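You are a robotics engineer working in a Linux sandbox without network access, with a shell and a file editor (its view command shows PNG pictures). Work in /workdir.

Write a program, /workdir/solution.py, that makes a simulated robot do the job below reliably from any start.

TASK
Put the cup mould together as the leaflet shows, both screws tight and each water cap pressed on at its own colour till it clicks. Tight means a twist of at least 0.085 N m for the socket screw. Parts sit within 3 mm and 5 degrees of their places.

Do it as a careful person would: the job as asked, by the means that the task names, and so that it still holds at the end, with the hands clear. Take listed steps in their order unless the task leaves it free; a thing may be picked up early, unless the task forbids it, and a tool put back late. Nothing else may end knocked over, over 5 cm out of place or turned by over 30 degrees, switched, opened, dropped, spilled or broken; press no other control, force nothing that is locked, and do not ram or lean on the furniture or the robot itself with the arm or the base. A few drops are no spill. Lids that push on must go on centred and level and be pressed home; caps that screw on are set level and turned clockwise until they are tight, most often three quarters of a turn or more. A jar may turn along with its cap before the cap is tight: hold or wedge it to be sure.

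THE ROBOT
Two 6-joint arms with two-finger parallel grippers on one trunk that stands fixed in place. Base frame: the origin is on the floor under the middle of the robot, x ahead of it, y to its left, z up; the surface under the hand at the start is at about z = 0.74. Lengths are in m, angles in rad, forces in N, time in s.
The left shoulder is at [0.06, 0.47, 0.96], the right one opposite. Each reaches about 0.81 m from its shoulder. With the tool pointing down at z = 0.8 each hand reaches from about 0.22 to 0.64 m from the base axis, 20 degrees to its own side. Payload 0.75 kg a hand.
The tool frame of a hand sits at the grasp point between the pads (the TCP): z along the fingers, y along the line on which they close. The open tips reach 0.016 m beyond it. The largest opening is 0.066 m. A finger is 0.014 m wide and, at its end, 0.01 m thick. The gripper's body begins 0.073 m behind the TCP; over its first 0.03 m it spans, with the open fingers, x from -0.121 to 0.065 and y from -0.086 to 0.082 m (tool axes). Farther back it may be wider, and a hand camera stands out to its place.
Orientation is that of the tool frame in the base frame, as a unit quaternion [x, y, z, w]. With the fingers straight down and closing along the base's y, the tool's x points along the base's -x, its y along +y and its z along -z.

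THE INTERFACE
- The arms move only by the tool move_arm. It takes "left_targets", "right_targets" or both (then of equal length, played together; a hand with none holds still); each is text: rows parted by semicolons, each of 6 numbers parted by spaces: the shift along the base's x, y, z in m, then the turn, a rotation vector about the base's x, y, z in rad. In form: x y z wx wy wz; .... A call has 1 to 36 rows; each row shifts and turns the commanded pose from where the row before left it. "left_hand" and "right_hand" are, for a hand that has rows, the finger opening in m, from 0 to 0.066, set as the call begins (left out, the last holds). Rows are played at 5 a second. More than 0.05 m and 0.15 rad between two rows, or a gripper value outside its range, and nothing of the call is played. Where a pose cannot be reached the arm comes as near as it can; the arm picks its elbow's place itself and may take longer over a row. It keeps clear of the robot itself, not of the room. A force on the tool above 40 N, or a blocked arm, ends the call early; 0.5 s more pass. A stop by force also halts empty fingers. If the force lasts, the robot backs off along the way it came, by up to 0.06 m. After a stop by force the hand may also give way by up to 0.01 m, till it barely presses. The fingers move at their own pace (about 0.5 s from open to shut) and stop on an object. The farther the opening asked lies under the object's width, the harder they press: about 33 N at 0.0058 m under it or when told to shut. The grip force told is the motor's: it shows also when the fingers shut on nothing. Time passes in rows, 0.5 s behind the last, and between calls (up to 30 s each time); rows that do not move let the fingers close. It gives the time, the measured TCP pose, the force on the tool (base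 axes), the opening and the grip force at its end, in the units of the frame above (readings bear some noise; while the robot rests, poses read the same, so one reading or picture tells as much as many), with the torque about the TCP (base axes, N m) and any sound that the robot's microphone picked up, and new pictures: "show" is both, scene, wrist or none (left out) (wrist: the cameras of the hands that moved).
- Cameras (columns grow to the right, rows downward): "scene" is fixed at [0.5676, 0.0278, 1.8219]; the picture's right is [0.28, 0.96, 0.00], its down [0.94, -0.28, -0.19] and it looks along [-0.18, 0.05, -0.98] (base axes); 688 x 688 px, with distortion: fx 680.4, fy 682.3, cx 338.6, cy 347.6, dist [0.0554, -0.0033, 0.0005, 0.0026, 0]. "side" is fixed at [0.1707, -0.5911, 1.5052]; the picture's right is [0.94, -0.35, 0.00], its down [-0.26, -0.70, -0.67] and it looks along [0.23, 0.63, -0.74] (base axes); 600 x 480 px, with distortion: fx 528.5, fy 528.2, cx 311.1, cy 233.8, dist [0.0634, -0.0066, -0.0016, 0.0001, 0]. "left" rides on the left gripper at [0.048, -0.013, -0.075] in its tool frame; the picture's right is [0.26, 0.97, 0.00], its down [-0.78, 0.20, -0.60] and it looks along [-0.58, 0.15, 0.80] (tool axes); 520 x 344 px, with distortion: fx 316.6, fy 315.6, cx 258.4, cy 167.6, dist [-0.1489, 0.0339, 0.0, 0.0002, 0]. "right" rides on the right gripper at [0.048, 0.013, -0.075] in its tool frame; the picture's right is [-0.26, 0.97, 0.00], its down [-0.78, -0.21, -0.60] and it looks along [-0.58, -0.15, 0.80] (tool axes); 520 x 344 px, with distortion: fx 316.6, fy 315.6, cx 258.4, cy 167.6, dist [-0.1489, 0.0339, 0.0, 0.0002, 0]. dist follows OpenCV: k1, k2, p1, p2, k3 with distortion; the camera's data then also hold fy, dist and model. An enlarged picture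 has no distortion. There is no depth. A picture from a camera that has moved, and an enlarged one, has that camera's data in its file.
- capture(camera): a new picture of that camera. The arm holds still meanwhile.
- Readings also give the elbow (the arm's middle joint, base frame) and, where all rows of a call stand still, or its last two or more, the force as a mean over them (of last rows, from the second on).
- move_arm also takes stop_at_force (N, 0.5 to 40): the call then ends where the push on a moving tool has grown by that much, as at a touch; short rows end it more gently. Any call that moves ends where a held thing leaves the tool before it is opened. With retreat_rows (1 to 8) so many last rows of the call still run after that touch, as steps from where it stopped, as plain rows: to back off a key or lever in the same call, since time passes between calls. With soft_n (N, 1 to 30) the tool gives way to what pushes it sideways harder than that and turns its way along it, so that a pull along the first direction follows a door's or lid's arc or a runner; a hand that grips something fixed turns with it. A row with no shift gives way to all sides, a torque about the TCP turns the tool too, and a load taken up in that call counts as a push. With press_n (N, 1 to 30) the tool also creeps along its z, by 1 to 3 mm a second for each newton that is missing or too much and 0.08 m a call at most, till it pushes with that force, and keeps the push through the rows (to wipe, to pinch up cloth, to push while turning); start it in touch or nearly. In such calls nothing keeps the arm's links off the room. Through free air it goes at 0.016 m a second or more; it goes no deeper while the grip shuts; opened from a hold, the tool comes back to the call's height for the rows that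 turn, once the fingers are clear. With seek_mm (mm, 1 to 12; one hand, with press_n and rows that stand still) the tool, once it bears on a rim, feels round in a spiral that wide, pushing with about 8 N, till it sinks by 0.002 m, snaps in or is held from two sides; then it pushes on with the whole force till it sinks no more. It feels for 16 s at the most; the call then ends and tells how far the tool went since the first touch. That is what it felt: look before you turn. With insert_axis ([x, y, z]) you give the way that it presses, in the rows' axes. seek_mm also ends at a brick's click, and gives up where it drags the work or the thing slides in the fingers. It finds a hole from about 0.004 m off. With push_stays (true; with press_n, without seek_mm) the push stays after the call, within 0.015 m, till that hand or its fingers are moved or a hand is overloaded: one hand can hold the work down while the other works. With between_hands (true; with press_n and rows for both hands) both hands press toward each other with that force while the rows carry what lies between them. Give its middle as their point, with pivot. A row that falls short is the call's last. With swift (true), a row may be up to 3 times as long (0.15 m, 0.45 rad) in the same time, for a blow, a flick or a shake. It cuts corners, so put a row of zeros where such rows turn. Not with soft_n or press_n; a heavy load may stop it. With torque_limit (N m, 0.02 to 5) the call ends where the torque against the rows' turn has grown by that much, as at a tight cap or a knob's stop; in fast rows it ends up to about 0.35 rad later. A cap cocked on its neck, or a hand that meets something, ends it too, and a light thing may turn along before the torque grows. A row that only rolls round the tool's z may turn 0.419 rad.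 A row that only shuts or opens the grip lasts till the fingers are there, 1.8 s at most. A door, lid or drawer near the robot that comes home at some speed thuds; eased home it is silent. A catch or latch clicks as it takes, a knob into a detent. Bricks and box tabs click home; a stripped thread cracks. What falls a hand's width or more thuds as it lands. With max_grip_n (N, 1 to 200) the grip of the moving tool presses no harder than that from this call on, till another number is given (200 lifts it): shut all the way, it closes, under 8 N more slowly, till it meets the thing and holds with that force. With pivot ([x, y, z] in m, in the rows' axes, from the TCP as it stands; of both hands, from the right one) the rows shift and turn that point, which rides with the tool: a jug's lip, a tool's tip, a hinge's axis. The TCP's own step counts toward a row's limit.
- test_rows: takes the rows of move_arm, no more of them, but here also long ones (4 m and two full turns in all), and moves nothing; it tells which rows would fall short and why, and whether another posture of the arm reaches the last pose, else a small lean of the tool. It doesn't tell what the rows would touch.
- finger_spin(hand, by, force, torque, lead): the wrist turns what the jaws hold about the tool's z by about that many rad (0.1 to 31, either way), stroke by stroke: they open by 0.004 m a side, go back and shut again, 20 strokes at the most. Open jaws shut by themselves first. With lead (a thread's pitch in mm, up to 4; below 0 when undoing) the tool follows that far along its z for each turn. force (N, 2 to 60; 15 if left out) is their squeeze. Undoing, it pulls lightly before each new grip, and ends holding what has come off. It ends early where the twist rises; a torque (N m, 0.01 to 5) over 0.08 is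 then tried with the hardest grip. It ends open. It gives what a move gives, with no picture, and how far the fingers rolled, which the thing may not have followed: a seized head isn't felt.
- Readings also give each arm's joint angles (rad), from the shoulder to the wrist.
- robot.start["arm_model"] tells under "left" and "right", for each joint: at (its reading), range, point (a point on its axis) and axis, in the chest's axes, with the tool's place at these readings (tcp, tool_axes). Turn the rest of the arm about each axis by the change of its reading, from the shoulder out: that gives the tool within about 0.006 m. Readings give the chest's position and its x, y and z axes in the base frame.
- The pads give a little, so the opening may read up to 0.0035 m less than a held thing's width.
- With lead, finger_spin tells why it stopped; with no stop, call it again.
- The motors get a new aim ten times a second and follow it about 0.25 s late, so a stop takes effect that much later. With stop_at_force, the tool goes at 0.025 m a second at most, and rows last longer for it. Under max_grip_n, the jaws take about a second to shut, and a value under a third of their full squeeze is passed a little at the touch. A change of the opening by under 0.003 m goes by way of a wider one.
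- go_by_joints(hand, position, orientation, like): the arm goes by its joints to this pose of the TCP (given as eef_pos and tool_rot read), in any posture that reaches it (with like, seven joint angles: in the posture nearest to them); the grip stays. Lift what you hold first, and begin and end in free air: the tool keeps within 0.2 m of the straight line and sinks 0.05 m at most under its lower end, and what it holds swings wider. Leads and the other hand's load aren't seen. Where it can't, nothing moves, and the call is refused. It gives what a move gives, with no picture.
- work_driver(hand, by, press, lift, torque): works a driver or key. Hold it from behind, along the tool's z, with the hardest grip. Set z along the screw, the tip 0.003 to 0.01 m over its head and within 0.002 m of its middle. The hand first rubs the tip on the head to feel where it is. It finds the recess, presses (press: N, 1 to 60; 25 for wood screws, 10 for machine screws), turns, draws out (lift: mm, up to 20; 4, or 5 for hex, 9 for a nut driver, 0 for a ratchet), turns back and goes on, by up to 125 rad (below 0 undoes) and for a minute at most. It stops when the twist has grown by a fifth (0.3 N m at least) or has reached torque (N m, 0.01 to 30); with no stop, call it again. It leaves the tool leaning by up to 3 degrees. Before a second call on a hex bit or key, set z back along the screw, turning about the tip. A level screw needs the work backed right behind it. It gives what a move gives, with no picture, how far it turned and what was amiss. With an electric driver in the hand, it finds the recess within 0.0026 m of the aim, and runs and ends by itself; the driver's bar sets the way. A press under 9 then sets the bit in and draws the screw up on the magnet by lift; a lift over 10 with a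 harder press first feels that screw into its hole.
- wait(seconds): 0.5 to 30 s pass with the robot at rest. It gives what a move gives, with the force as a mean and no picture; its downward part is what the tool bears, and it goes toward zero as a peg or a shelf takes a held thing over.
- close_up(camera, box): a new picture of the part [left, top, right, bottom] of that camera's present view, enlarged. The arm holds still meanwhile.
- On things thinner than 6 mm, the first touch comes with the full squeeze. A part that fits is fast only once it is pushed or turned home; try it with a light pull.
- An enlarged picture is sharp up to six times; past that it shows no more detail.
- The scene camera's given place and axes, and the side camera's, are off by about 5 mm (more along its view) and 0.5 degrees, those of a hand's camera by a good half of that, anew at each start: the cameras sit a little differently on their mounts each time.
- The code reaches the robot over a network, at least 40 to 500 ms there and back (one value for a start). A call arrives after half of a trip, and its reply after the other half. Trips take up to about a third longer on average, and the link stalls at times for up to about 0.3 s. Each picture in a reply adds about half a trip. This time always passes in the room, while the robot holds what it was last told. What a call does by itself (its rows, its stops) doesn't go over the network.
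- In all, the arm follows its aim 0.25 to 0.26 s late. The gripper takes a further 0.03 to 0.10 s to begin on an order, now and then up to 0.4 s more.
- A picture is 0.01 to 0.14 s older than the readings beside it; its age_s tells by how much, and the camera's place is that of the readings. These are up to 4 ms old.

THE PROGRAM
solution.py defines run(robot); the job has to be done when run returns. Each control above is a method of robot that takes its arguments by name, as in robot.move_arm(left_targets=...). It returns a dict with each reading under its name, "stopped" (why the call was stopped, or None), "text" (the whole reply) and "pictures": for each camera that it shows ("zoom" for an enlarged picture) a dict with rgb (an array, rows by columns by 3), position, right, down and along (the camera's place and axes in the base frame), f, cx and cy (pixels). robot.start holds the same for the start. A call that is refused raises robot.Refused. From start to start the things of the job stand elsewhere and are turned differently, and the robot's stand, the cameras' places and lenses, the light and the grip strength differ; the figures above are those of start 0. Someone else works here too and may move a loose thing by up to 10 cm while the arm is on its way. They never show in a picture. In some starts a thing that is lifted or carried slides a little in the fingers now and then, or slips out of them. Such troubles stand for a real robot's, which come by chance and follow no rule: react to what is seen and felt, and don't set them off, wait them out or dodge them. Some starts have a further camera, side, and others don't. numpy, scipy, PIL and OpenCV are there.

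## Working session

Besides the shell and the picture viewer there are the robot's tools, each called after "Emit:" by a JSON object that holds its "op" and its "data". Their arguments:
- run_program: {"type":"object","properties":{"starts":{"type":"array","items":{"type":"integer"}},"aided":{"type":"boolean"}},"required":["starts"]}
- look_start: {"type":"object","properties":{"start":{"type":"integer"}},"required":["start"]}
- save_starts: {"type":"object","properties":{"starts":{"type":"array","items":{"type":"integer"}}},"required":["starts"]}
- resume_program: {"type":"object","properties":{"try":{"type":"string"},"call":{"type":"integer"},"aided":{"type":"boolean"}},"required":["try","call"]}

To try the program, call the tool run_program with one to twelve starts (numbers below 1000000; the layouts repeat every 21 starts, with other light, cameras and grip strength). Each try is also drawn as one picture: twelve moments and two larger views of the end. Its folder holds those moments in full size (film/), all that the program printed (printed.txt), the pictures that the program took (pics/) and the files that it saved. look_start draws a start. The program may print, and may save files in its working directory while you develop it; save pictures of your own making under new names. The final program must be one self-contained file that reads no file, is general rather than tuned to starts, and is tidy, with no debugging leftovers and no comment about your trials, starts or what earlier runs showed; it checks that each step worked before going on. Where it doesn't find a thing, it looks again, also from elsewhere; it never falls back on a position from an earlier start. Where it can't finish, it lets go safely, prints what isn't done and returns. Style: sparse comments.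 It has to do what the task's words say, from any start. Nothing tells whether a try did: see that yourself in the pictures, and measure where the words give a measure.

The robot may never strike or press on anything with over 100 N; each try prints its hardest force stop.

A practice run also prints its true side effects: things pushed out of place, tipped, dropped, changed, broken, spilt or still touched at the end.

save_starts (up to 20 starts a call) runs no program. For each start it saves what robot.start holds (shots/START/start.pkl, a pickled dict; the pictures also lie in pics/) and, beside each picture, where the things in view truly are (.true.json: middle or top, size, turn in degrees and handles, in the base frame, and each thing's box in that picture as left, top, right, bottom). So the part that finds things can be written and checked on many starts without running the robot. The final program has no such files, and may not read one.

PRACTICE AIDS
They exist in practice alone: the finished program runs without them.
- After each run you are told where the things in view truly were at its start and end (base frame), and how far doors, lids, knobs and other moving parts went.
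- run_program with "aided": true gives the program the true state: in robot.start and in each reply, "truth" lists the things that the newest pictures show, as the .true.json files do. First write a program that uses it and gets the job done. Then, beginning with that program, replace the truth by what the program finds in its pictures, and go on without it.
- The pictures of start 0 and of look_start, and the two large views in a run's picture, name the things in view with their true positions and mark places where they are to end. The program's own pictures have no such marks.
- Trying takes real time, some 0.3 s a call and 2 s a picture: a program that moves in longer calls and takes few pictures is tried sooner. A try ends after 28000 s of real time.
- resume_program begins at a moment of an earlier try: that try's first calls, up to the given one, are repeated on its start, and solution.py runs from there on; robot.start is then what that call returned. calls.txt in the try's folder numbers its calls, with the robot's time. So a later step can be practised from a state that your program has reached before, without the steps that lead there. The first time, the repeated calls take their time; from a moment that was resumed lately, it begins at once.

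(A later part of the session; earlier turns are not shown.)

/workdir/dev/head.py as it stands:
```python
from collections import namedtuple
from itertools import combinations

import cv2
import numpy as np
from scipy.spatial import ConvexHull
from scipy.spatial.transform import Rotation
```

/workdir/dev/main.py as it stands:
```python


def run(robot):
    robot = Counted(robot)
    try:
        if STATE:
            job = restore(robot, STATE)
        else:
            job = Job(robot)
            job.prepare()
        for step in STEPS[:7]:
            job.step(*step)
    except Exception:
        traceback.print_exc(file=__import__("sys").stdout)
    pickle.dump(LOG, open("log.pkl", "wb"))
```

View /workdir/my/z.png

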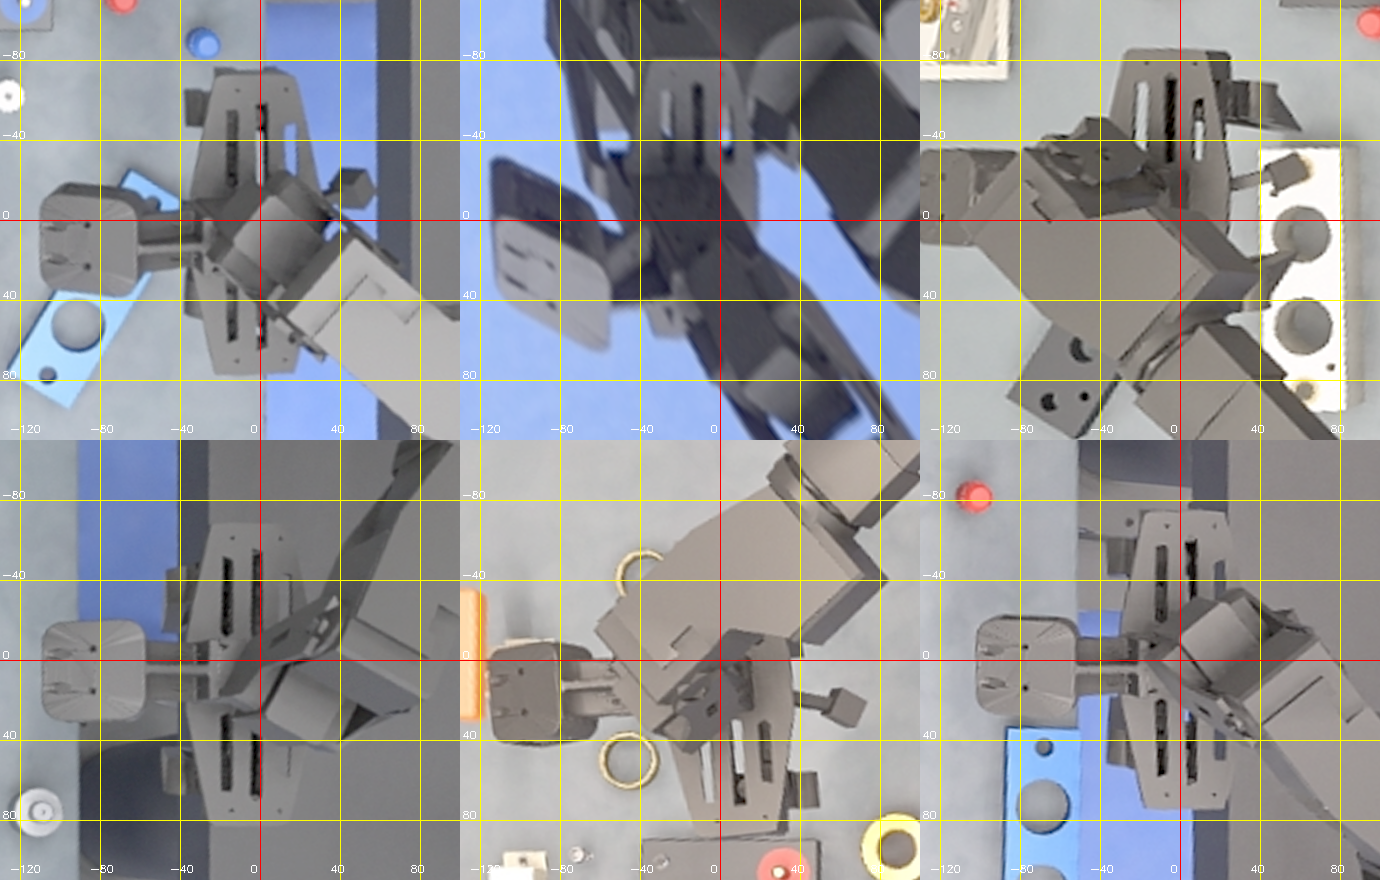

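```bash
cd /workdir; ls -la . src dev runs | head -120; wc -l src/*.py dev/head.py dev/log.py dev/main.py
```

```text
.:
total 108
drwxr-xr-x  9 agent agent  4096 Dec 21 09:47 .
drwxr-xr-x 22 root  root   4096 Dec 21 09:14 ..
drwxr-xr-x  2 agent agent  4096 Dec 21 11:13 dev
drwxr-xr-x  2 agent agent  4096 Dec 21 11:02 my
drwxr-xr-x  2 agent agent  4096 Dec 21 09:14 pics
drwxr-xr-x 16 agent agent  4096 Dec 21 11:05 runs
drwxr-xr-x 22 agent agent  4096 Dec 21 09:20 shots
-rw-r--r--  1 agent agent 65651 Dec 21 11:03 solution.py
drwxr-xr-x  2 agent agent  4096 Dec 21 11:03 src
drwxr-xr-x  3 agent agent  4096 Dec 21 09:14 start0

dev:
total 168
drwxr-xr-x 2 agent agent 4096 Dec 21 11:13 .
drwxr-xr-x 9 agent agent 4096 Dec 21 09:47 ..
-rw-r--r-- 1 agent agent  521 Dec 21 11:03 build.py
-rw-r--r-- 1 agent agent  782 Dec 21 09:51 f1.py
-rw-r--r-- 1 agent agent  594 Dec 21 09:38 g1.py
-rw-r--r-- 1 agent agent 3216 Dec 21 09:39 g2.py
-rw-r--r-- 1 agent agent 1920 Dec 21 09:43 g3.py
-rw-r--r-- 1 agent agent 1142 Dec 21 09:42 g4.py
-rw-r--r-- 1 agent agent 1675 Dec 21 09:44 g5.py
-rw-r--r-- 1 agent agent 1302 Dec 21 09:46 g6.py
-rw-r--r-- 1 agent agent  935 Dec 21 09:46 g7.py
-rw-r--r-- 1 agent agent 6156 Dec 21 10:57 geo.py
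-rw-r--r-- 1 agent agent  519 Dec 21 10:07 h1.py
-rw-r--r-- 1 agent agent 2073 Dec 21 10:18 h10.py
-rw-r--r-- 1 agent agent 1709 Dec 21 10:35 h11.py
-rw-r--r-- 1 agent agent  430 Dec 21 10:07 h2.py
-rw-r--r-- 1 agent agent 1703 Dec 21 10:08 h3.py
-rw-r--r-- 1 agent agent 1124 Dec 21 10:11 h4.py
-rw-r--r-- 1 agent agent  492 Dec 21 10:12 h5.py
-rw-r--r-- 1 agent agent  990 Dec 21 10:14 h6.py
-rw-r--r-- 1 agent agent  496 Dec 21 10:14 h7.py
-rw-r--r-- 1 agent agent 1570 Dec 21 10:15 h8.py
-rw-r--r-- 1 agent agent 1451 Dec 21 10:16 h9.py
-rw-r--r-- 1 agent agent  183 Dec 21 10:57 head.py
-rw-r--r-- 1 agent agent 1649 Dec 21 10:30 k1.py
-rw-r--r-- 1 agent agent 1925 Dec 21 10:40 k2.py
-rw-r--r-- 1 agent agent 1767 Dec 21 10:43 k3.py
-rw-r--r-- 1 agent agent  967 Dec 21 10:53 k4.py
-rw-r--r-- 1 agent agent  918 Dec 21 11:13 k5.py
-rw-r--r-- 1 agent agent 1020 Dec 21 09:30 kin0.py
-rw-r--r-- 1 agent agent  400 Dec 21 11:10 l1.py
-rw-r--r-- 1 agent agent  754 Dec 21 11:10 l2.py
-rw-r--r-- 1 agent agent 1491 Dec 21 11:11 l3.py
-rw-r--r-- 1 agent agent 1833 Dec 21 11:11 l4.py
-rw-r--r-- 1 agent agent 1905 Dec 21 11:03 log.py
-rw-r--r-- 1 agent agent  365 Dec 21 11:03 main.py
-rw-r--r-- 1 agent agent 1707 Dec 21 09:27 meas.py
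-rw-r--r-- 1 agent agent 1408 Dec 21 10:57 p1.py
-rw-r--r-- 1 agent agent  536 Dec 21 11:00 p2.py
-rw-r--r-- 1 agent agent 1208 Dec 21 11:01 p3.py
-rw-r--r-- 1 agent agent  800 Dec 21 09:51 plot.py

runs:
total 64
drwxr-xr-x 16 agent agent 4096 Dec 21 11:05 .
drwxr-xr-x  9 agent agent 4096 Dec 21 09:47 ..
drwxr-xr-x  4 agent agent 4096 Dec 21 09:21 002_start4
drwxr-xr-x  4 agent agent 4096 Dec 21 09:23 003_start12
drwxr-xr-x  4 agent agent 4096 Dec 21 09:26 004_start9
drwxr-xr-x  4 agent agent 4096 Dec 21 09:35 005_start9
drwxr-xr-x  4 agent agent 4096 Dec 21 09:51 006_start9
drwxr-xr-x  4 agent agent 4096 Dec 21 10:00 007_start9
drwxr-xr-x  4 agent agent 4096 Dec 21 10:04 008_start21
drwxr-xr-x  4 agent agent 4096 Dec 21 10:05 008_start23
drwxr-xr-x  4 agent agent 4096 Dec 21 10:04 008_start26
drwxr-xr-x  4 agent agent 4096 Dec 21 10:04 008_start29
drwxr-xr-x  4 agent agent 4096 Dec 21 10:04 008_start31
drwxr-xr-x  4 agent agent 4096 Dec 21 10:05 008_start33
drwxr-xr-x  4 agent agent 4096 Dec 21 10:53 009_start0
drwxr-xr-x  4 agent agent 4096 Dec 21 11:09 010_start3

src:
total 92
drwxr-xr-x 2 agent agent  4096 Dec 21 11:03 .
drwxr-xr-x 9 agent agent  4096 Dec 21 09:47 ..
-rw-r--r-- 1 agent agent 11475 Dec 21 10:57 arm.py
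-rw-r--r-- 1 agent agent  1604 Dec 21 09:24 exp_common.py
-rw-r--r-- 1 agent agent  1864 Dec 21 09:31 exp_common2.py
-rw-r--r-- 1 agent agent  5352 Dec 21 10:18 find.py
-rw-r--r-- 1 agent agent 11108 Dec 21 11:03 job.py
-rw-r--r-- 1 agent agent  2528 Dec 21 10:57 kin.py
-rw-r--r-- 1 agent agent  3193 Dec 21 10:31 parts.py
-rw-r--r-- 1 agent agent  5198 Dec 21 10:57 plan.py
-rw-r--r-- 1 agent agent  6206 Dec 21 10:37 shapes.py
-rw-r--r-- 1 agent agent  8072 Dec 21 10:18 vision.py
-rw-r--r-- 1 agent agent 10052 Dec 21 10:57 world.py
  250 src/arm.py
   31 src/exp_common.py
   33 src/exp_common2.py
  119 src/find.py
  218 src/job.py
   92 src/kin.py
   48 src/parts.py
  112 src/plan.py
  139 src/shapes.py
  177 src/vision.py
  206 src/world.py
    7 dev/head.py
   40 dev/log.py
   15 dev/main.py
 1487 total
```

```bash
cd /workdir; cat dev/head.py src/kin.py src/shapes.py src/parts.py
```

```text
from collections import namedtuple
from itertools import combinations

import cv2
import numpy as np
from scipy.spatial import ConvexHull
from scipy.spatial.transform import Rotation

UP = np.array([0.0, 0.0, 1.0])
SHOULDER = {"left": np.array([0.06, 0.47, 0.96]), "right": np.array([0.06, -0.47, 0.96])}
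JOINT_SIGN = {"left": np.array([-1, 1, 1, -1, 1, -1]), "right": np.ones(6)}
ELBOW = np.array([0.05955, 0.0, 0.3])
FOREARM, HAND = 0.3, 0.1997


def first(pair):
    return pair[0]


def rot(v):
    return Rotation.from_rotvec(np.asarray(v, float)).as_matrix()


def rotvec(R):
    return Rotation.from_matrix(R).as_rotvec()


def rz(a):
    c, s = np.cos(a), np.sin(a)
    return np.array([[c, -s, 0], [s, c, 0], [0, 0, 1.0]])


def ry(a):
    c, s = np.cos(a), np.sin(a)
    return np.array([[c, 0, s], [0, 1.0, 0], [-s, 0, c]])


def pose(R=np.eye(3), p=(0, 0, 0)):
    T = np.eye(4)
    T[:3, :3], T[:3, 3] = R, p
    return T


def inv(T):
    return pose(T[:3, :3].T, -T[:3, :3].T @ T[:3, 3])


def apply(T, X):
    return np.asarray(X) @ T[:3, :3].T + T[:3, 3]


def wrap(a):
    return (a + np.pi) % (2 * np.pi) - np.pi


def chain(side, q):
    """Tool pose, and a point on and the direction of each joint axis."""
    p, R = SHOULDER[side], np.eye(3)
    points, axes = [], []
    links = (None, ELBOW, FOREARM * UP, None, None, HAND * UP)
    for j, link in enumerate(links):
        pitch = j in (1, 2, 4)
        points.append(p)
        axes.append(R[:, 1 if pitch else 2])
        R = R @ (ry if pitch else rz)(q[j])
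        if link is not None:
            p = p + R @ link
    return pose(R, p), np.array(points), np.array(axes)


def fk(side, q):
    return chain(side, q)[0]


def jacobian(side, q):
    T, points, axes = chain(side, q)
    return np.vstack([np.cross(axes, T[:3, 3] - points).T, axes.T])


def stretch(side, T):
    return np.linalg.norm(T[:3, 3] - HAND * T[:3, 2] - SHOULDER[side])


def ik(side, T):
    w = T[:3, 3] - HAND * T[:3, 2] - SHOULDER[side]
    upper, bend = np.linalg.norm(ELBOW), np.arctan2(ELBOW[0], ELBOW[2])
    c = (w @ w - upper ** 2 - FOREARM ** 2) / (2 * upper * FOREARM)
    e = np.arccos(np.clip(c, -1, 1))
    q0 = np.arctan2(w[1], w[0])
    q1 = np.arctan2(np.hypot(w[0], w[1]), w[2]) - np.arctan2(FOREARM * np.sin(e), upper + FOREARM * np.cos(e)) - bend
    q2 = e + bend
    M = (rz(q0) @ ry(q1 + q2)).T @ T[:3, :3]
    return np.array([q0, q1, q2, np.arctan2(M[1, 2], M[0, 2]), np.arccos(np.clip(M[2, 2], -1, 1)),
                     np.arctan2(M[2, 1], -M[2, 0])])


def tool_rot(heading, lean=0.0):
    """Fingers down, the hand camera looking toward heading, the fingers leaning out that way."""
    return rz(heading) @ ry(np.pi - lean)


MM = 0.001
TABLE = 0.74


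def circle(r, z, step, centre=(0, 0)):
    a = np.linspace(0, 2 * np.pi, max(12, int(2 * np.pi * r / step)), endpoint=False)
    c, s = np.cos(a), np.sin(a)
    return np.c_[centre[0] + r * c, centre[1] + r * s, z + 0 * a, -s, c, 0 * a]


def segment(a, b, step):
    a, b = np.asarray(a, float), np.asarray(b, float)
    length = np.linalg.norm(b - a)
    n = max(1, int(length / step))
    t = (np.arange(n) + 0.5)[:, None] / n
    return np.c_[a + t * (b - a), np.tile((b - a) / length, (n, 1))]


class Turned:
    """A body of revolution: its profile as (radius, height) in mm, and circles drawn on it."""

    def __init__(self, profile, marks=(), at=(0, 0, 0)):
        self.profile = np.array(profile, float) * MM
        self.marks = np.array(marks, float).reshape(-1, 2) * MM
        self.at = np.array(at, float) * MM
        r, z = self.profile[:, 0].max(), self.profile[:, 1]
        self.lo, self.hi = self.at + [-r, -r, z.min()], self.at + [r, r, z.max()]
        a, b = self.profile[:-1], self.profile[1:]
        rims = np.vstack([np.linspace(p, q, 1 + int(abs(q[1] - p[1]) / 0.004), endpoint=False) for p, q in zip(a, b)])
        self.skin = np.vstack([circle(r, z, 0.006)[:, :3] for r, z in rims]) + self.at
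        d = (b - a) / np.linalg.norm(b - a, axis=1)[:, None]
        inward = 0.12 * MM * np.c_[-d[:, 1], d[:, 0]]
        self.walls = a + inward + 0.12 * MM * d, b + inward - 0.12 * MM * d

    def curves(self, eye, step):
        eye = eye - self.at
        rims = np.vstack([self.profile[:-1], self.marks])
        out = [circle(r, z, step) for r, z in rims if r > 0]
        rho, phi = np.hypot(eye[0], eye[1]), np.arctan2(eye[1], eye[0])
        for (r0, z0), (r1, z1) in zip(self.profile[:-1], self.profile[1:]):
            if z1 - z0 < 2.5 * MM:
                continue
            c = (r0 + (r1 - r0) * (eye[2] - z0) / (z1 - z0)) / (rho + 1e-9)
            for a in (phi + np.arccos(c), phi - np.arccos(c)) if abs(c) < 1 else ():
                u = np.array([np.cos(a), np.sin(a), 0])
                out.append(segment(r0 * u + z0 * UP, r1 * u + z1 * UP, step))
        return [c + np.r_[self.at, 0, 0, 0] for c in out]

    def gap(self, P):
        """About how far the points lie outside it, hollows and undercuts counted as filled."""
        P = P - self.at
        r, z = np.hypot(P[..., :1], P[..., 1:2]), P[..., 2:]
        steps = self.profile[self.profile[:, 0] > 0]
        return np.maximum(np.maximum(r - steps[:, 0], z - steps[:, 1]).min(-1), steps[0, 1] - P[..., 2])

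    def hides(self, P, eye):
        P, D = P - self.at, eye - P
        a, b = self.walls
        dz = np.where(np.abs(D[:, 2:]) < 1e-9, 1e-9, D[:, 2:])
        t0, t1 = (a[:, 1] - P[:, 2:]) / dz, (b[:, 1] - a[:, 1]) / dz
        x0, y0 = P[:, :1] + t0 * D[:, :1], P[:, 1:2] + t0 * D[:, 1:2]
        x1, y1, dr = t1 * D[:, :1], t1 * D[:, 1:2], b[:, 0] - a[:, 0]
        A = x1 * x1 + y1 * y1 - dr * dr + 1e-18
        B = x0 * x1 + y0 * y1 - a[:, 0] * dr
        disc = B * B - A * (x0 * x0 + y0 * y0 - a[:, 0] ** 2)
        hit = np.zeros(len(P), bool)
        for sign in (1, -1):
            s = (-B + sign * np.sqrt(np.abs(disc))) / A
            t = t0 + s * t1
            hit |= ((disc > 0) & (s >= 0) & (s <= 1) & (t > 0) & (t < 1)).any(1)
        return hit


class Hull:
    """A convex body given by its corners in mm, with the edges that show and upright holes (x, y, diameter)."""

    def __init__(self, corners, lines=(), holes=(), marks=(), rounded=False):
        corners = np.array(corners, float) * MM
        self.planes = np.unique(ConvexHull(corners).equations.round(9), axis=0)
        self.lo, self.hi = corners.min(0), corners.max(0)
        self.skin = np.vstack([segment(a, b, 0.006)[:, :3] for a, b in combinations(corners[:8], 2)])
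        self.lines = np.array(lines, float).reshape(-1, 2, 3) * MM
        self.holes = np.array(holes, float).reshape(-1, 3) * MM
        self.marks = np.array(marks, float).reshape(-1, 3) * MM
        self.rounded = rounded

    def curves(self, eye, step):
        lines = self.lines
        if self.rounded:
            faces = np.abs(lines.mean(1) @ self.planes[:, :3].T + self.planes[:, 3]) < 1e-7
            front = self.planes @ np.r_[eye, 1] > 0
            lines = lines[(faces & front).any(1) & (faces & ~front).any(1)]
        out = [segment(a, b, step) for a, b in lines]
        return out + [circle(d / 2, self.hi[2], step, (x, y)) for x, y, d in np.vstack([self.holes, self.marks])]

    def gap(self, P):
        return (P @ self.planes[:, :3].T + self.planes[:, 3]).max(-1)

    def hides(self, P, eye):
        D = eye - P
        depth, rate = P @ self.planes[:, :3].T + self.planes[:, 3] + 0.15 * MM, D @ self.planes[:, :3].T
        t = -depth / np.where(np.abs(rate) < 1e-12, 1e-12, rate)
        t0 = np.maximum(np.where(rate < 0, t, 0).max(1), 0)
        t1 = np.minimum(np.where(rate >= 0, t, 1).min(1), 1)
        hit = t0 < t1
        A, B = (P + t0[:, None] * D)[:, :2], (P + t1[:, None] * D)[:, :2]
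        for x, y, d in self.holes:
            hit &= np.maximum(np.hypot(*(A - (x, y)).T), np.hypot(*(B - (x, y)).T)) > d / 2 + 0.15 * MM
        return hit


def frame(length, width, z, at=(0, 0)):
    return [(at[0] + sx * length / 2, at[1] + sy * width / 2, z) for sx, sy in ((1, 1), (-1, 1), (-1, -1), (1, -1))]


def sides(corners):
    return [(corners[i - 1], corners[i]) for i in range(4)]


def slab(length, width, z0, z1, holes=(), marks=(), at=(0, 0), foot=True):
    top, bottom = frame(length, width, z1, at), frame(length, width, z0, at)
    return Hull(top + bottom, sides(top) + (sides(bottom) + list(zip(top, bottom)) if foot else []), holes, marks)


def bevelled(length, width, z0, z1, bevel, marks=()):
    """A slab with rounded edges, which show only where they bound it."""
    rims = [frame(length - 2 * b, width - 2 * b, z)
            for b, z in ((bevel, z0), (0, z0 + bevel), (0, z1 - bevel), (bevel, z1))]
    return Hull(sum(rims, []), sum(map(sides, rims), []), (), marks, rounded=True)


def pair(x, y, d):
    return [(x, y, d), (-x, -y, d)]


def solid(*profile):
    return [(0, profile[0][1]), *profile, (0, profile[-1][1])]
SCREW_HOLE = (57, 17)
NIPPLE = (112, -36)
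SHEET = [(-210, 0, 10), (210, 0, 10), (210, 145, 267), (-210, 145, 267)]
SHAPES = {
    "core": [Turned(solid((10.8, 0), (12, 1.2), (12, 20), (15, 20), (15, 30), (14, 30), (10.8, 52), (9, 54)))],
    "ring": [Turned([(16.5, 0), (17.9, 0), (19, 1.1), (19, 8.9), (17.9, 10), (16.5, 10), (15.4, 8.9), (15.4, 1.1),
                     (16.5, 0)])],
    "pillar": [Turned(solid((4.5, 0), (6, 1.5), (6, 68), (4.5, 70)))],
    "insert": [Turned(solid((17.7, 0), (19, 1.3), (19, 27.3), (18.5, 27.8), (9, 27.8), (9, 38), (7.5, 40)))],
    "screw": [Turned(solid((2.3, 0), (3, 0.7), (3, 18), (5, 18), (5, 23.5), (4.5, 24)), [(2.8, 24)])],
    "bush": [Turned(solid((4.9, 0), (6, 1.1), (6, 13.5), (12, 13.5), (12, 24.3), (10.8, 25.5)), [(2.9, 25.5)])],
    "collar": [Turned([(13.6, 0), (22.8, 0), (24, 1.2), (24, 10.8), (22.8, 12), (13.6, 12), (12.4, 10.8), (12.4, 1.2),
                       (13.6, 0)])],
    **dict.fromkeys(("red cap", "blue cap"), [Turned(solid((10.9, 0), (10.9, 17.5), (9.5, 17.5), (9.5, 23.6), (6.5, 27)))]),
    "stripper": [slab(170, 52, 0, 10, pair(72, 0, 13.5) + pair(30, 0, 39.6))],
    "cavity": [slab(170, 52, 0, 28, pair(72, 0, 12.9) + pair(30, 0, 38.4) + pair(*SCREW_HOLE, 5.8))],
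    "runner": [slab(170, 52, 0, 14, pair(72, 0, 12.8) + pair(30, 0, 19.3) + pair(*SCREW_HOLE, 6.7) + [(0, 0, 12.4)])],
    "base": [slab(180, 64, 12, 32, pair(72, 0, 12.4) + pair(30, 0, 24.4), foot=False),
             bevelled(269.6, 115.8, 0, 12.15, 1.1, [(s * NIPPLE[0], NIPPLE[1], 33.9) for s in (1, -1)]),
             *[Turned(solid((4.45, 12), (4.45, 27), (3.4, 28)), at=(s * NIPPLE[0], NIPPLE[1], 0)) for s in (1, -1)],
             *[Turned(solid((4.55, 13.9), (2, 14)), at=(s * x, y, 0)) for s in (1, -1)
               for x, y in ((120, 44), (60, -47))]],
    "rack": [slab(230, 28, 2.5, 26, [(-100, 0, 13.8), (-55, 0, 13.8), (-10, 0, 13.6), (35, 0, 7.2), (75, 0, 7.2)],
                  foot=False), slab(254, 28, 0, 2.5, foot=False)],
    "key": [bevelled(80, 16, 98, 116, 2), slab(32, 32, 3, 45), slab(56, 32, 0, 3, marks=pair(21.4, 0, 7), foot=False),
            Turned(solid((2.7, 45), (2.7, 98)))],
    "leaflet": [Hull(SHEET + [(x, 150, 0) for x, _, _ in SHEET[:2]] + [(x, -4, 0) for x, _, _ in SHEET[:2]],
                     sides(SHEET))],
}


def fingers(opening, margin=0.0):
    """Both fingers in the tool frame; with a margin they only serve to hide things."""
    out = []
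    for s in (1, -1):
        def rim(x0, x1, y0, y1, z):
            corners = ((x1 + margin, y0 - margin), (x0 - margin, y0 - margin), (x0 - margin, y1 + margin),
                       (x1 + margin, y1 + margin))
            return [np.array((x, s * (opening / MM / 2 + y), z)) for x, y in corners]
        tip, mid = rim(-0.9, 9.1, 0, 1.3, 15.3 + margin), rim(-19, 19.6, 4.7, 24.7, -38)
        lines = [(a, a + (b - a) * k) for a, b, k in zip(tip, mid, (0.8, 1, 0.1, 0.6))] + [tip[:2]]
        out.append(Hull(tip + mid, lines))
        if margin:
            out.append(Hull(mid + rim(-25, 26, 5.5, 24, -44) + rim(-28, 29, 6, 24, -50) + rim(-28, 29, 6, 24, -58)
                            + rim(-22, 22, 6, 26, -75)))
    return out
```

```bash
cd /workdir; cat src/arm.py
```

```text
OPEN = 0.066
TRAVEL = TABLE + 0.185
FULL_STRETCH = 0.599
LOWEST = np.array([-3.0, -1.6, 0.06, -3.0, 0.22, -3.0])
HIGHEST = np.array([3.0, 1.21, 3.0, 3.0, 2.15, 3.0])
BAND = np.array([3, 15, 7, 2.5, 3, 2.5]) * 1e-3
JERK = np.array([0.7, 2.0, 1.3, 0.8, 1.0, 0.8]) * 1e-3
TICK = 1.534e-3
LOCAL = np.array([0.0005] * 3 + [0.0012] * 3)
ERRORS = np.r_[0.02, 0.012, 0.012, 0.06, 0.04, 0.04, [0.007] * 3, [0.002] * 3, LOCAL]


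class Trouble(Exception):
    """A step did not work."""


def lever(r):
    """Carries a small motion, shift and turn, over to a point r away."""
    return np.block([[np.eye(3), np.cross(np.eye(3), r).T], [np.zeros((3, 3)), np.eye(3)]])


def small_motion(D, point):
    return np.r_[apply(D, point) - point, rotvec(D[:3, :3])]


def raised(T, height):
    return pose(p=height * UP) @ T


def backed(T, distance):
    return T @ pose(p=-distance * UP)


def straight(A, B, step):
    x = small_motion(B @ inv(A), A[:3, 3])
    n = 1 + int(max(np.linalg.norm(x[:3]) / step, np.linalg.norm(x[3:]) / 0.11))
    return [motion(x * k / n, A[:3, 3]) @ A for k in range(1, n + 1)]


class Arm:
    """One arm. It learns its joints' friction from the readings, and where the hand truly is from pictures."""

    def __init__(self, robot, side):
        self.robot, self.side, self.reading = robot, side, robot.start
        self.aim = fk(side, self.q)
        self.band = BAND.copy()
        self.friction_cov = np.array([np.diag([b, b / 3]) ** 2 for b in BAND])
        self.errors, self.cov = np.zeros(18), np.diag(ERRORS ** 2)
        told = pose(Rotation.from_quat(self.read("tool_rot")).as_matrix(), self.read("eef_pos"))
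        self.mount = inv(told) @ View(robot.start["pictures"][side]).T
        self.load = self.grip = None

    def read(self, name):
        return self.reading[f"{self.side}_{name}"]

    @property
    def q(self):
        return np.delete(self.read("joint angles"), 2) * JOINT_SIGN[self.side]

    @property
    def width(self):
        return self.read("gripper_width")

    def tool(self, q=None):
        e = self.errors
        T = motion(e[6:12], SHOULDER[self.side]) @ fk(self.side, (self.q if q is None else q) + e[:6])
        return motion(e[12:], T[:3, 3]) @ T

    def bare(self, T):
        return inv(motion(self.errors[6:12], SHOULDER[self.side])) @ motion(-self.errors[12:], T[:3, 3]) @ T

    def joints(self, T):
        return ik(self.side, self.bare(T)) - self.errors[:6]

    def reaches(self, T):
        q = self.joints(T)
        return (max(stretch(self.side, self.bare(T)), stretch(self.side, fk(self.side, q))) < FULL_STRETCH
                and (q > LOWEST).all() and (q < HIGHEST).all())

    def slopes(self, q, point):
        """How the hand moves at the point with each of the hidden errors."""
        to_point = lever(point - fk(self.side, q)[:3, 3])
        return np.hstack([to_point @ jacobian(self.side, q), lever(point - SHOULDER[self.side]), to_point])

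    def learn(self, q, point, x, C):
        """Takes in that the hand was seen x, with covariance C, away from where it was thought to be."""
        H = self.slopes(q, point)
        gain = self.cov @ H.T @ np.linalg.inv(H @ self.cov @ H.T + C)
        self.errors = self.errors + gain @ x
        self.cov = self.cov - gain @ H @ self.cov

    def forget(self, before, after):
        keep = np.r_[np.ones(12), np.full(6, np.exp(-np.linalg.norm(after - before) / 0.5))]
        self.errors, self.cov = self.errors * keep, self.cov * np.outer(keep, keep)
        J = jacobian(self.side, after) * (after != before) * 0.3 * TICK
        self.cov[12:, 12:] += np.diag((1 - keep[12:] ** 2) * LOCAL ** 2) + J @ J.T

    def call(self, control, **arguments):
        before = self.q
        self.reading = control(**arguments)
        self.forget(before, self.q)

    def lose_aim(self):
        self.aim = fk(self.side, self.q)
        self.friction_cov[:, 0, 0] = (2 * BAND) ** 2

    def play(self, aims, opening=None, **options):
        rows = []
        for T in aims:
            x = small_motion(T @ inv(self.aim), self.aim[:3, 3])
            n = 1 + int(max(np.linalg.norm(x[:3]) / 0.049, np.linalg.norm(x[3:]) / 0.148))
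            rows += [" ".join(f"{v:.7f}" for v in x / n)] * n
            self.aim = T
        if opening is not None:
            options[f"{self.side}_hand"] = float(np.clip(opening, 0, OPEN))
        for i in range(0, len(rows), 36):
            self.call(self.robot.move_arm, **{f"{self.side}_targets": ";".join(rows[i:i + 36])}, **options)
            if self.reading["stopped"]:
                self.lose_aim()
                raise Trouble(f"the {self.side} arm was stopped: {self.reading['stopped']}")

    def follow(self, path, opening=None, free=True, **options):
        """Goes through these joint angles, each joint's aim leading by what its friction takes."""
        start = last = self.q
        command, way, aims = ik(self.side, self.aim), np.zeros(6), []
        for q in path:
            moves = np.abs(q - last) > 0.3 * TICK
            way = np.where(moves, np.sign(q - last), way)
            last = np.where(moves, q, last)
            command = np.where(moves, q + way * self.band, command)
            aims.append(fk(self.side, command))
        self.play(aims + aims[-1:], opening, **options)
        LOG.append((self.side, free, start, last, way, command, self.q, self.band.copy(), len(path)))  #D
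        if free:
            self.learn_friction(command - self.q - way * self.band, way, np.linalg.norm(last - start))

    def learn_friction(self, misses, way, distance):
        command = ik(self.side, self.aim)
        for j, P in enumerate(self.friction_cov):
            P += np.diag([1, 0.3]) * BAND[j] ** 2 * (0.002 + 0.15 * distance)
            if way[j]:
                h = np.array([1, way[j]])
                gain = P @ h / (h @ P @ h + JERK[j] ** 2)
                command[j] -= gain[0] * misses[j]
                self.band[j] = np.clip(self.band[j] + gain[1] * misses[j], 0.3 * BAND[j], 2.5 * BAND[j])
                P -= np.outer(gain, h @ P)
        self.aim = fk(self.side, command)

    def go(self, poses, opening=None, free=True, **options):
        self.follow([self.joints(T) for T in poses], opening, free, **options)

    def line(self, T, step=0.02, opening=None, free=True, **options):
        self.go(straight(self.tool(), T, step), opening, free, **options)

    def set_fingers(self, opening, **options):
        self.play([self.aim] * 2, opening, **options)

    def settle(self, T, point, slack, tries=4):
        """Brings the hand to T, within slack at the point, by as few joints as will do: each adds its own scatter."""
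        for attempt in range(tries + 1):
            error = small_motion(T @ inv(self.tool()), point) / slack
            if np.linalg.norm(error) < 1 or attempt == tries:
                return attempt
            J = self.slopes(self.q, point)[:, :6] / slack[:, None]
            options = []
            for joints in (list(c) for n in range(1, 7) for c in combinations(range(6), n)):
                step = np.zeros(6)
                step[joints] = np.linalg.lstsq(J[:, joints], error, rcond=None)[0]
                options.append((((error - J @ step) ** 2).sum() + ((J * JERK)[:, joints] ** 2).sum(), step))
            self.follow([self.q + min(options, key=first)[1]])

    def polar(self, T):
        """The wrist's bearing and distance from the shoulder, the tool's height, its heading off that bearing, its lean."""
        wrist = T[:3, 3] - HAND * T[:3, 2] - SHOULDER[self.side]
        bearing, heading = np.arctan2(wrist[1], wrist[0]), np.arctan2(-T[0, 1], T[1, 1])
        lean = np.arctan2(T[:3, 2] @ rz(heading)[:, 0], -T[2, 2])
        return np.array([bearing, np.hypot(*wrist[:2]), T[2, 3], wrap(heading - bearing), lean])

    def from_polar(self, c):
        R = tool_rot(c[0] + c[3], c[4])
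        return pose(R, [*(SHOULDER[self.side] + c[1] * rz(c[0])[:, 0] + HAND * R[:, 2])[:2], c[2]])

    def over(self, T):
        """The pose at travelling height above T, drawn in where that is out of reach."""
        c = self.polar(T)
        c[2] = max(c[2], TRAVEL)
        while c[1] > 0.5 and not self.reaches(self.from_polar(c + [0, 0.006, 0, 0, 0])):
            c[1] -= 0.003
        return self.from_polar(c)

    def sweep(self, *stations):
        poses = []
        for a, b in zip(stations, stations[1:]):
            d = np.abs(b - a)
            n = 1 + int(max(np.hypot(0.7 * d[0], np.hypot(d[1], d[2])) / 0.04, (d[0] + d[3] + d[4]) / 0.13))
            poses += [self.from_polar(a + (b - a) * k / n) for k in range(1, n + 1)]
        return poses

    def view(self):
        view = View(self.robot.capture(camera=self.side)["pictures"][self.side])
        view.q = self.q
        view.T = self.tool() @ self.mount
        return view

    def own_fingers(self, q=None):
        return fingers(self.width, 1.0), self.tool(q)

    def calibrate_mount(self, views):
        """Finds where the camera truly sits on the hand from the open fingers in its pictures."""
        shape, here = fingers(self.width), np.eye(4)
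        shifts, found = grid(*[(e, 0.011, 0.001) for e in np.eye(3)]), []
        for view in views:
            view.T = self.mount
        E = outline(views[0], shape, here)
        start = shifts[sum(shift_scores(view, E, here, shifts, 3) for view in views).argmax()]
        for view in views:
            D = align(view, [(shape, here)], [], self.mount[:3, 3], [0.003] * 3 + [0.005] * 3, start=np.r_[start, 0, 0, 0])[0]
            found.append(small_motion(D, self.mount[:3, 3]))
        self.mount = inv(motion(np.median(found, 0), self.mount[:3, 3])) @ self.mount

    def locate(self, view, bodies, hiding=(), doubt=0.0):
        """Finds the hand from where known things show in its picture; doubt is how well they are known."""
        view.T = self.tool(view.q) @ self.mount
        eye, hiding = view.T[:3, 3], [self.own_fingers(view.q), *hiding]
        E = scene_outline(view, bodies, hiding, 7)
        if len(E) < 40:
            return 0.0
        H = self.slopes(view.q, eye)
        prior = 4 * H @ self.cov @ H.T + np.diag([(doubt + 0.0004) ** 2] * 3 + [0.001 ** 2] * 3)
        shift, turn = (np.sqrt(np.trace(prior[k, k]) / 3) for k in (slice(3), slice(3, 6)))
        reach = min(0.04, 1.5 * (shift + 0.2 * turn))
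        start, reaches = np.zeros(6), (8, 6, 4, 3, 2, 2)
        if reach > 0.005:
            right, down, along = view.T[:3, :3].T
            shifts = grid((right, reach, 0.003), (down, reach, 0.003), (along, reach / 2, 0.007))
            fits = []
            for spin in grid((along, min(0.11, 1.5 * turn), 0.035)):
                scores = shift_scores(view, E, motion(np.r_[0, 0, 0, spin], eye), shifts, 6)
                fits.append((scores.max(), np.r_[shifts[scores.argmax()], spin]))
            start, reaches = max(fits, key=first)[1], (14, 12, 10, *reaches)
            prior += np.diag([0.003 ** 2] * 3 + [0.015 ** 2] * 3)
        D, share, C = align(view, bodies, hiding, eye, np.linalg.cholesky(prior), reaches, start)
        x = small_motion(inv(D), eye)
        log("   locate", len(E), round(share, 2), (small_motion(inv(D), self.tool(view.q)[:3, 3]) * 1e3).round(1), round(reach * 1e3, 1))  #D
        if share > 0.55:
            self.learn(view.q, eye, x, C + np.diag([doubt ** 2 + 1e-9] * 3 + [(2 * doubt) ** 2 + 1e-8] * 3))
            view.T = self.tool(view.q) @ self.mount
        return share
```

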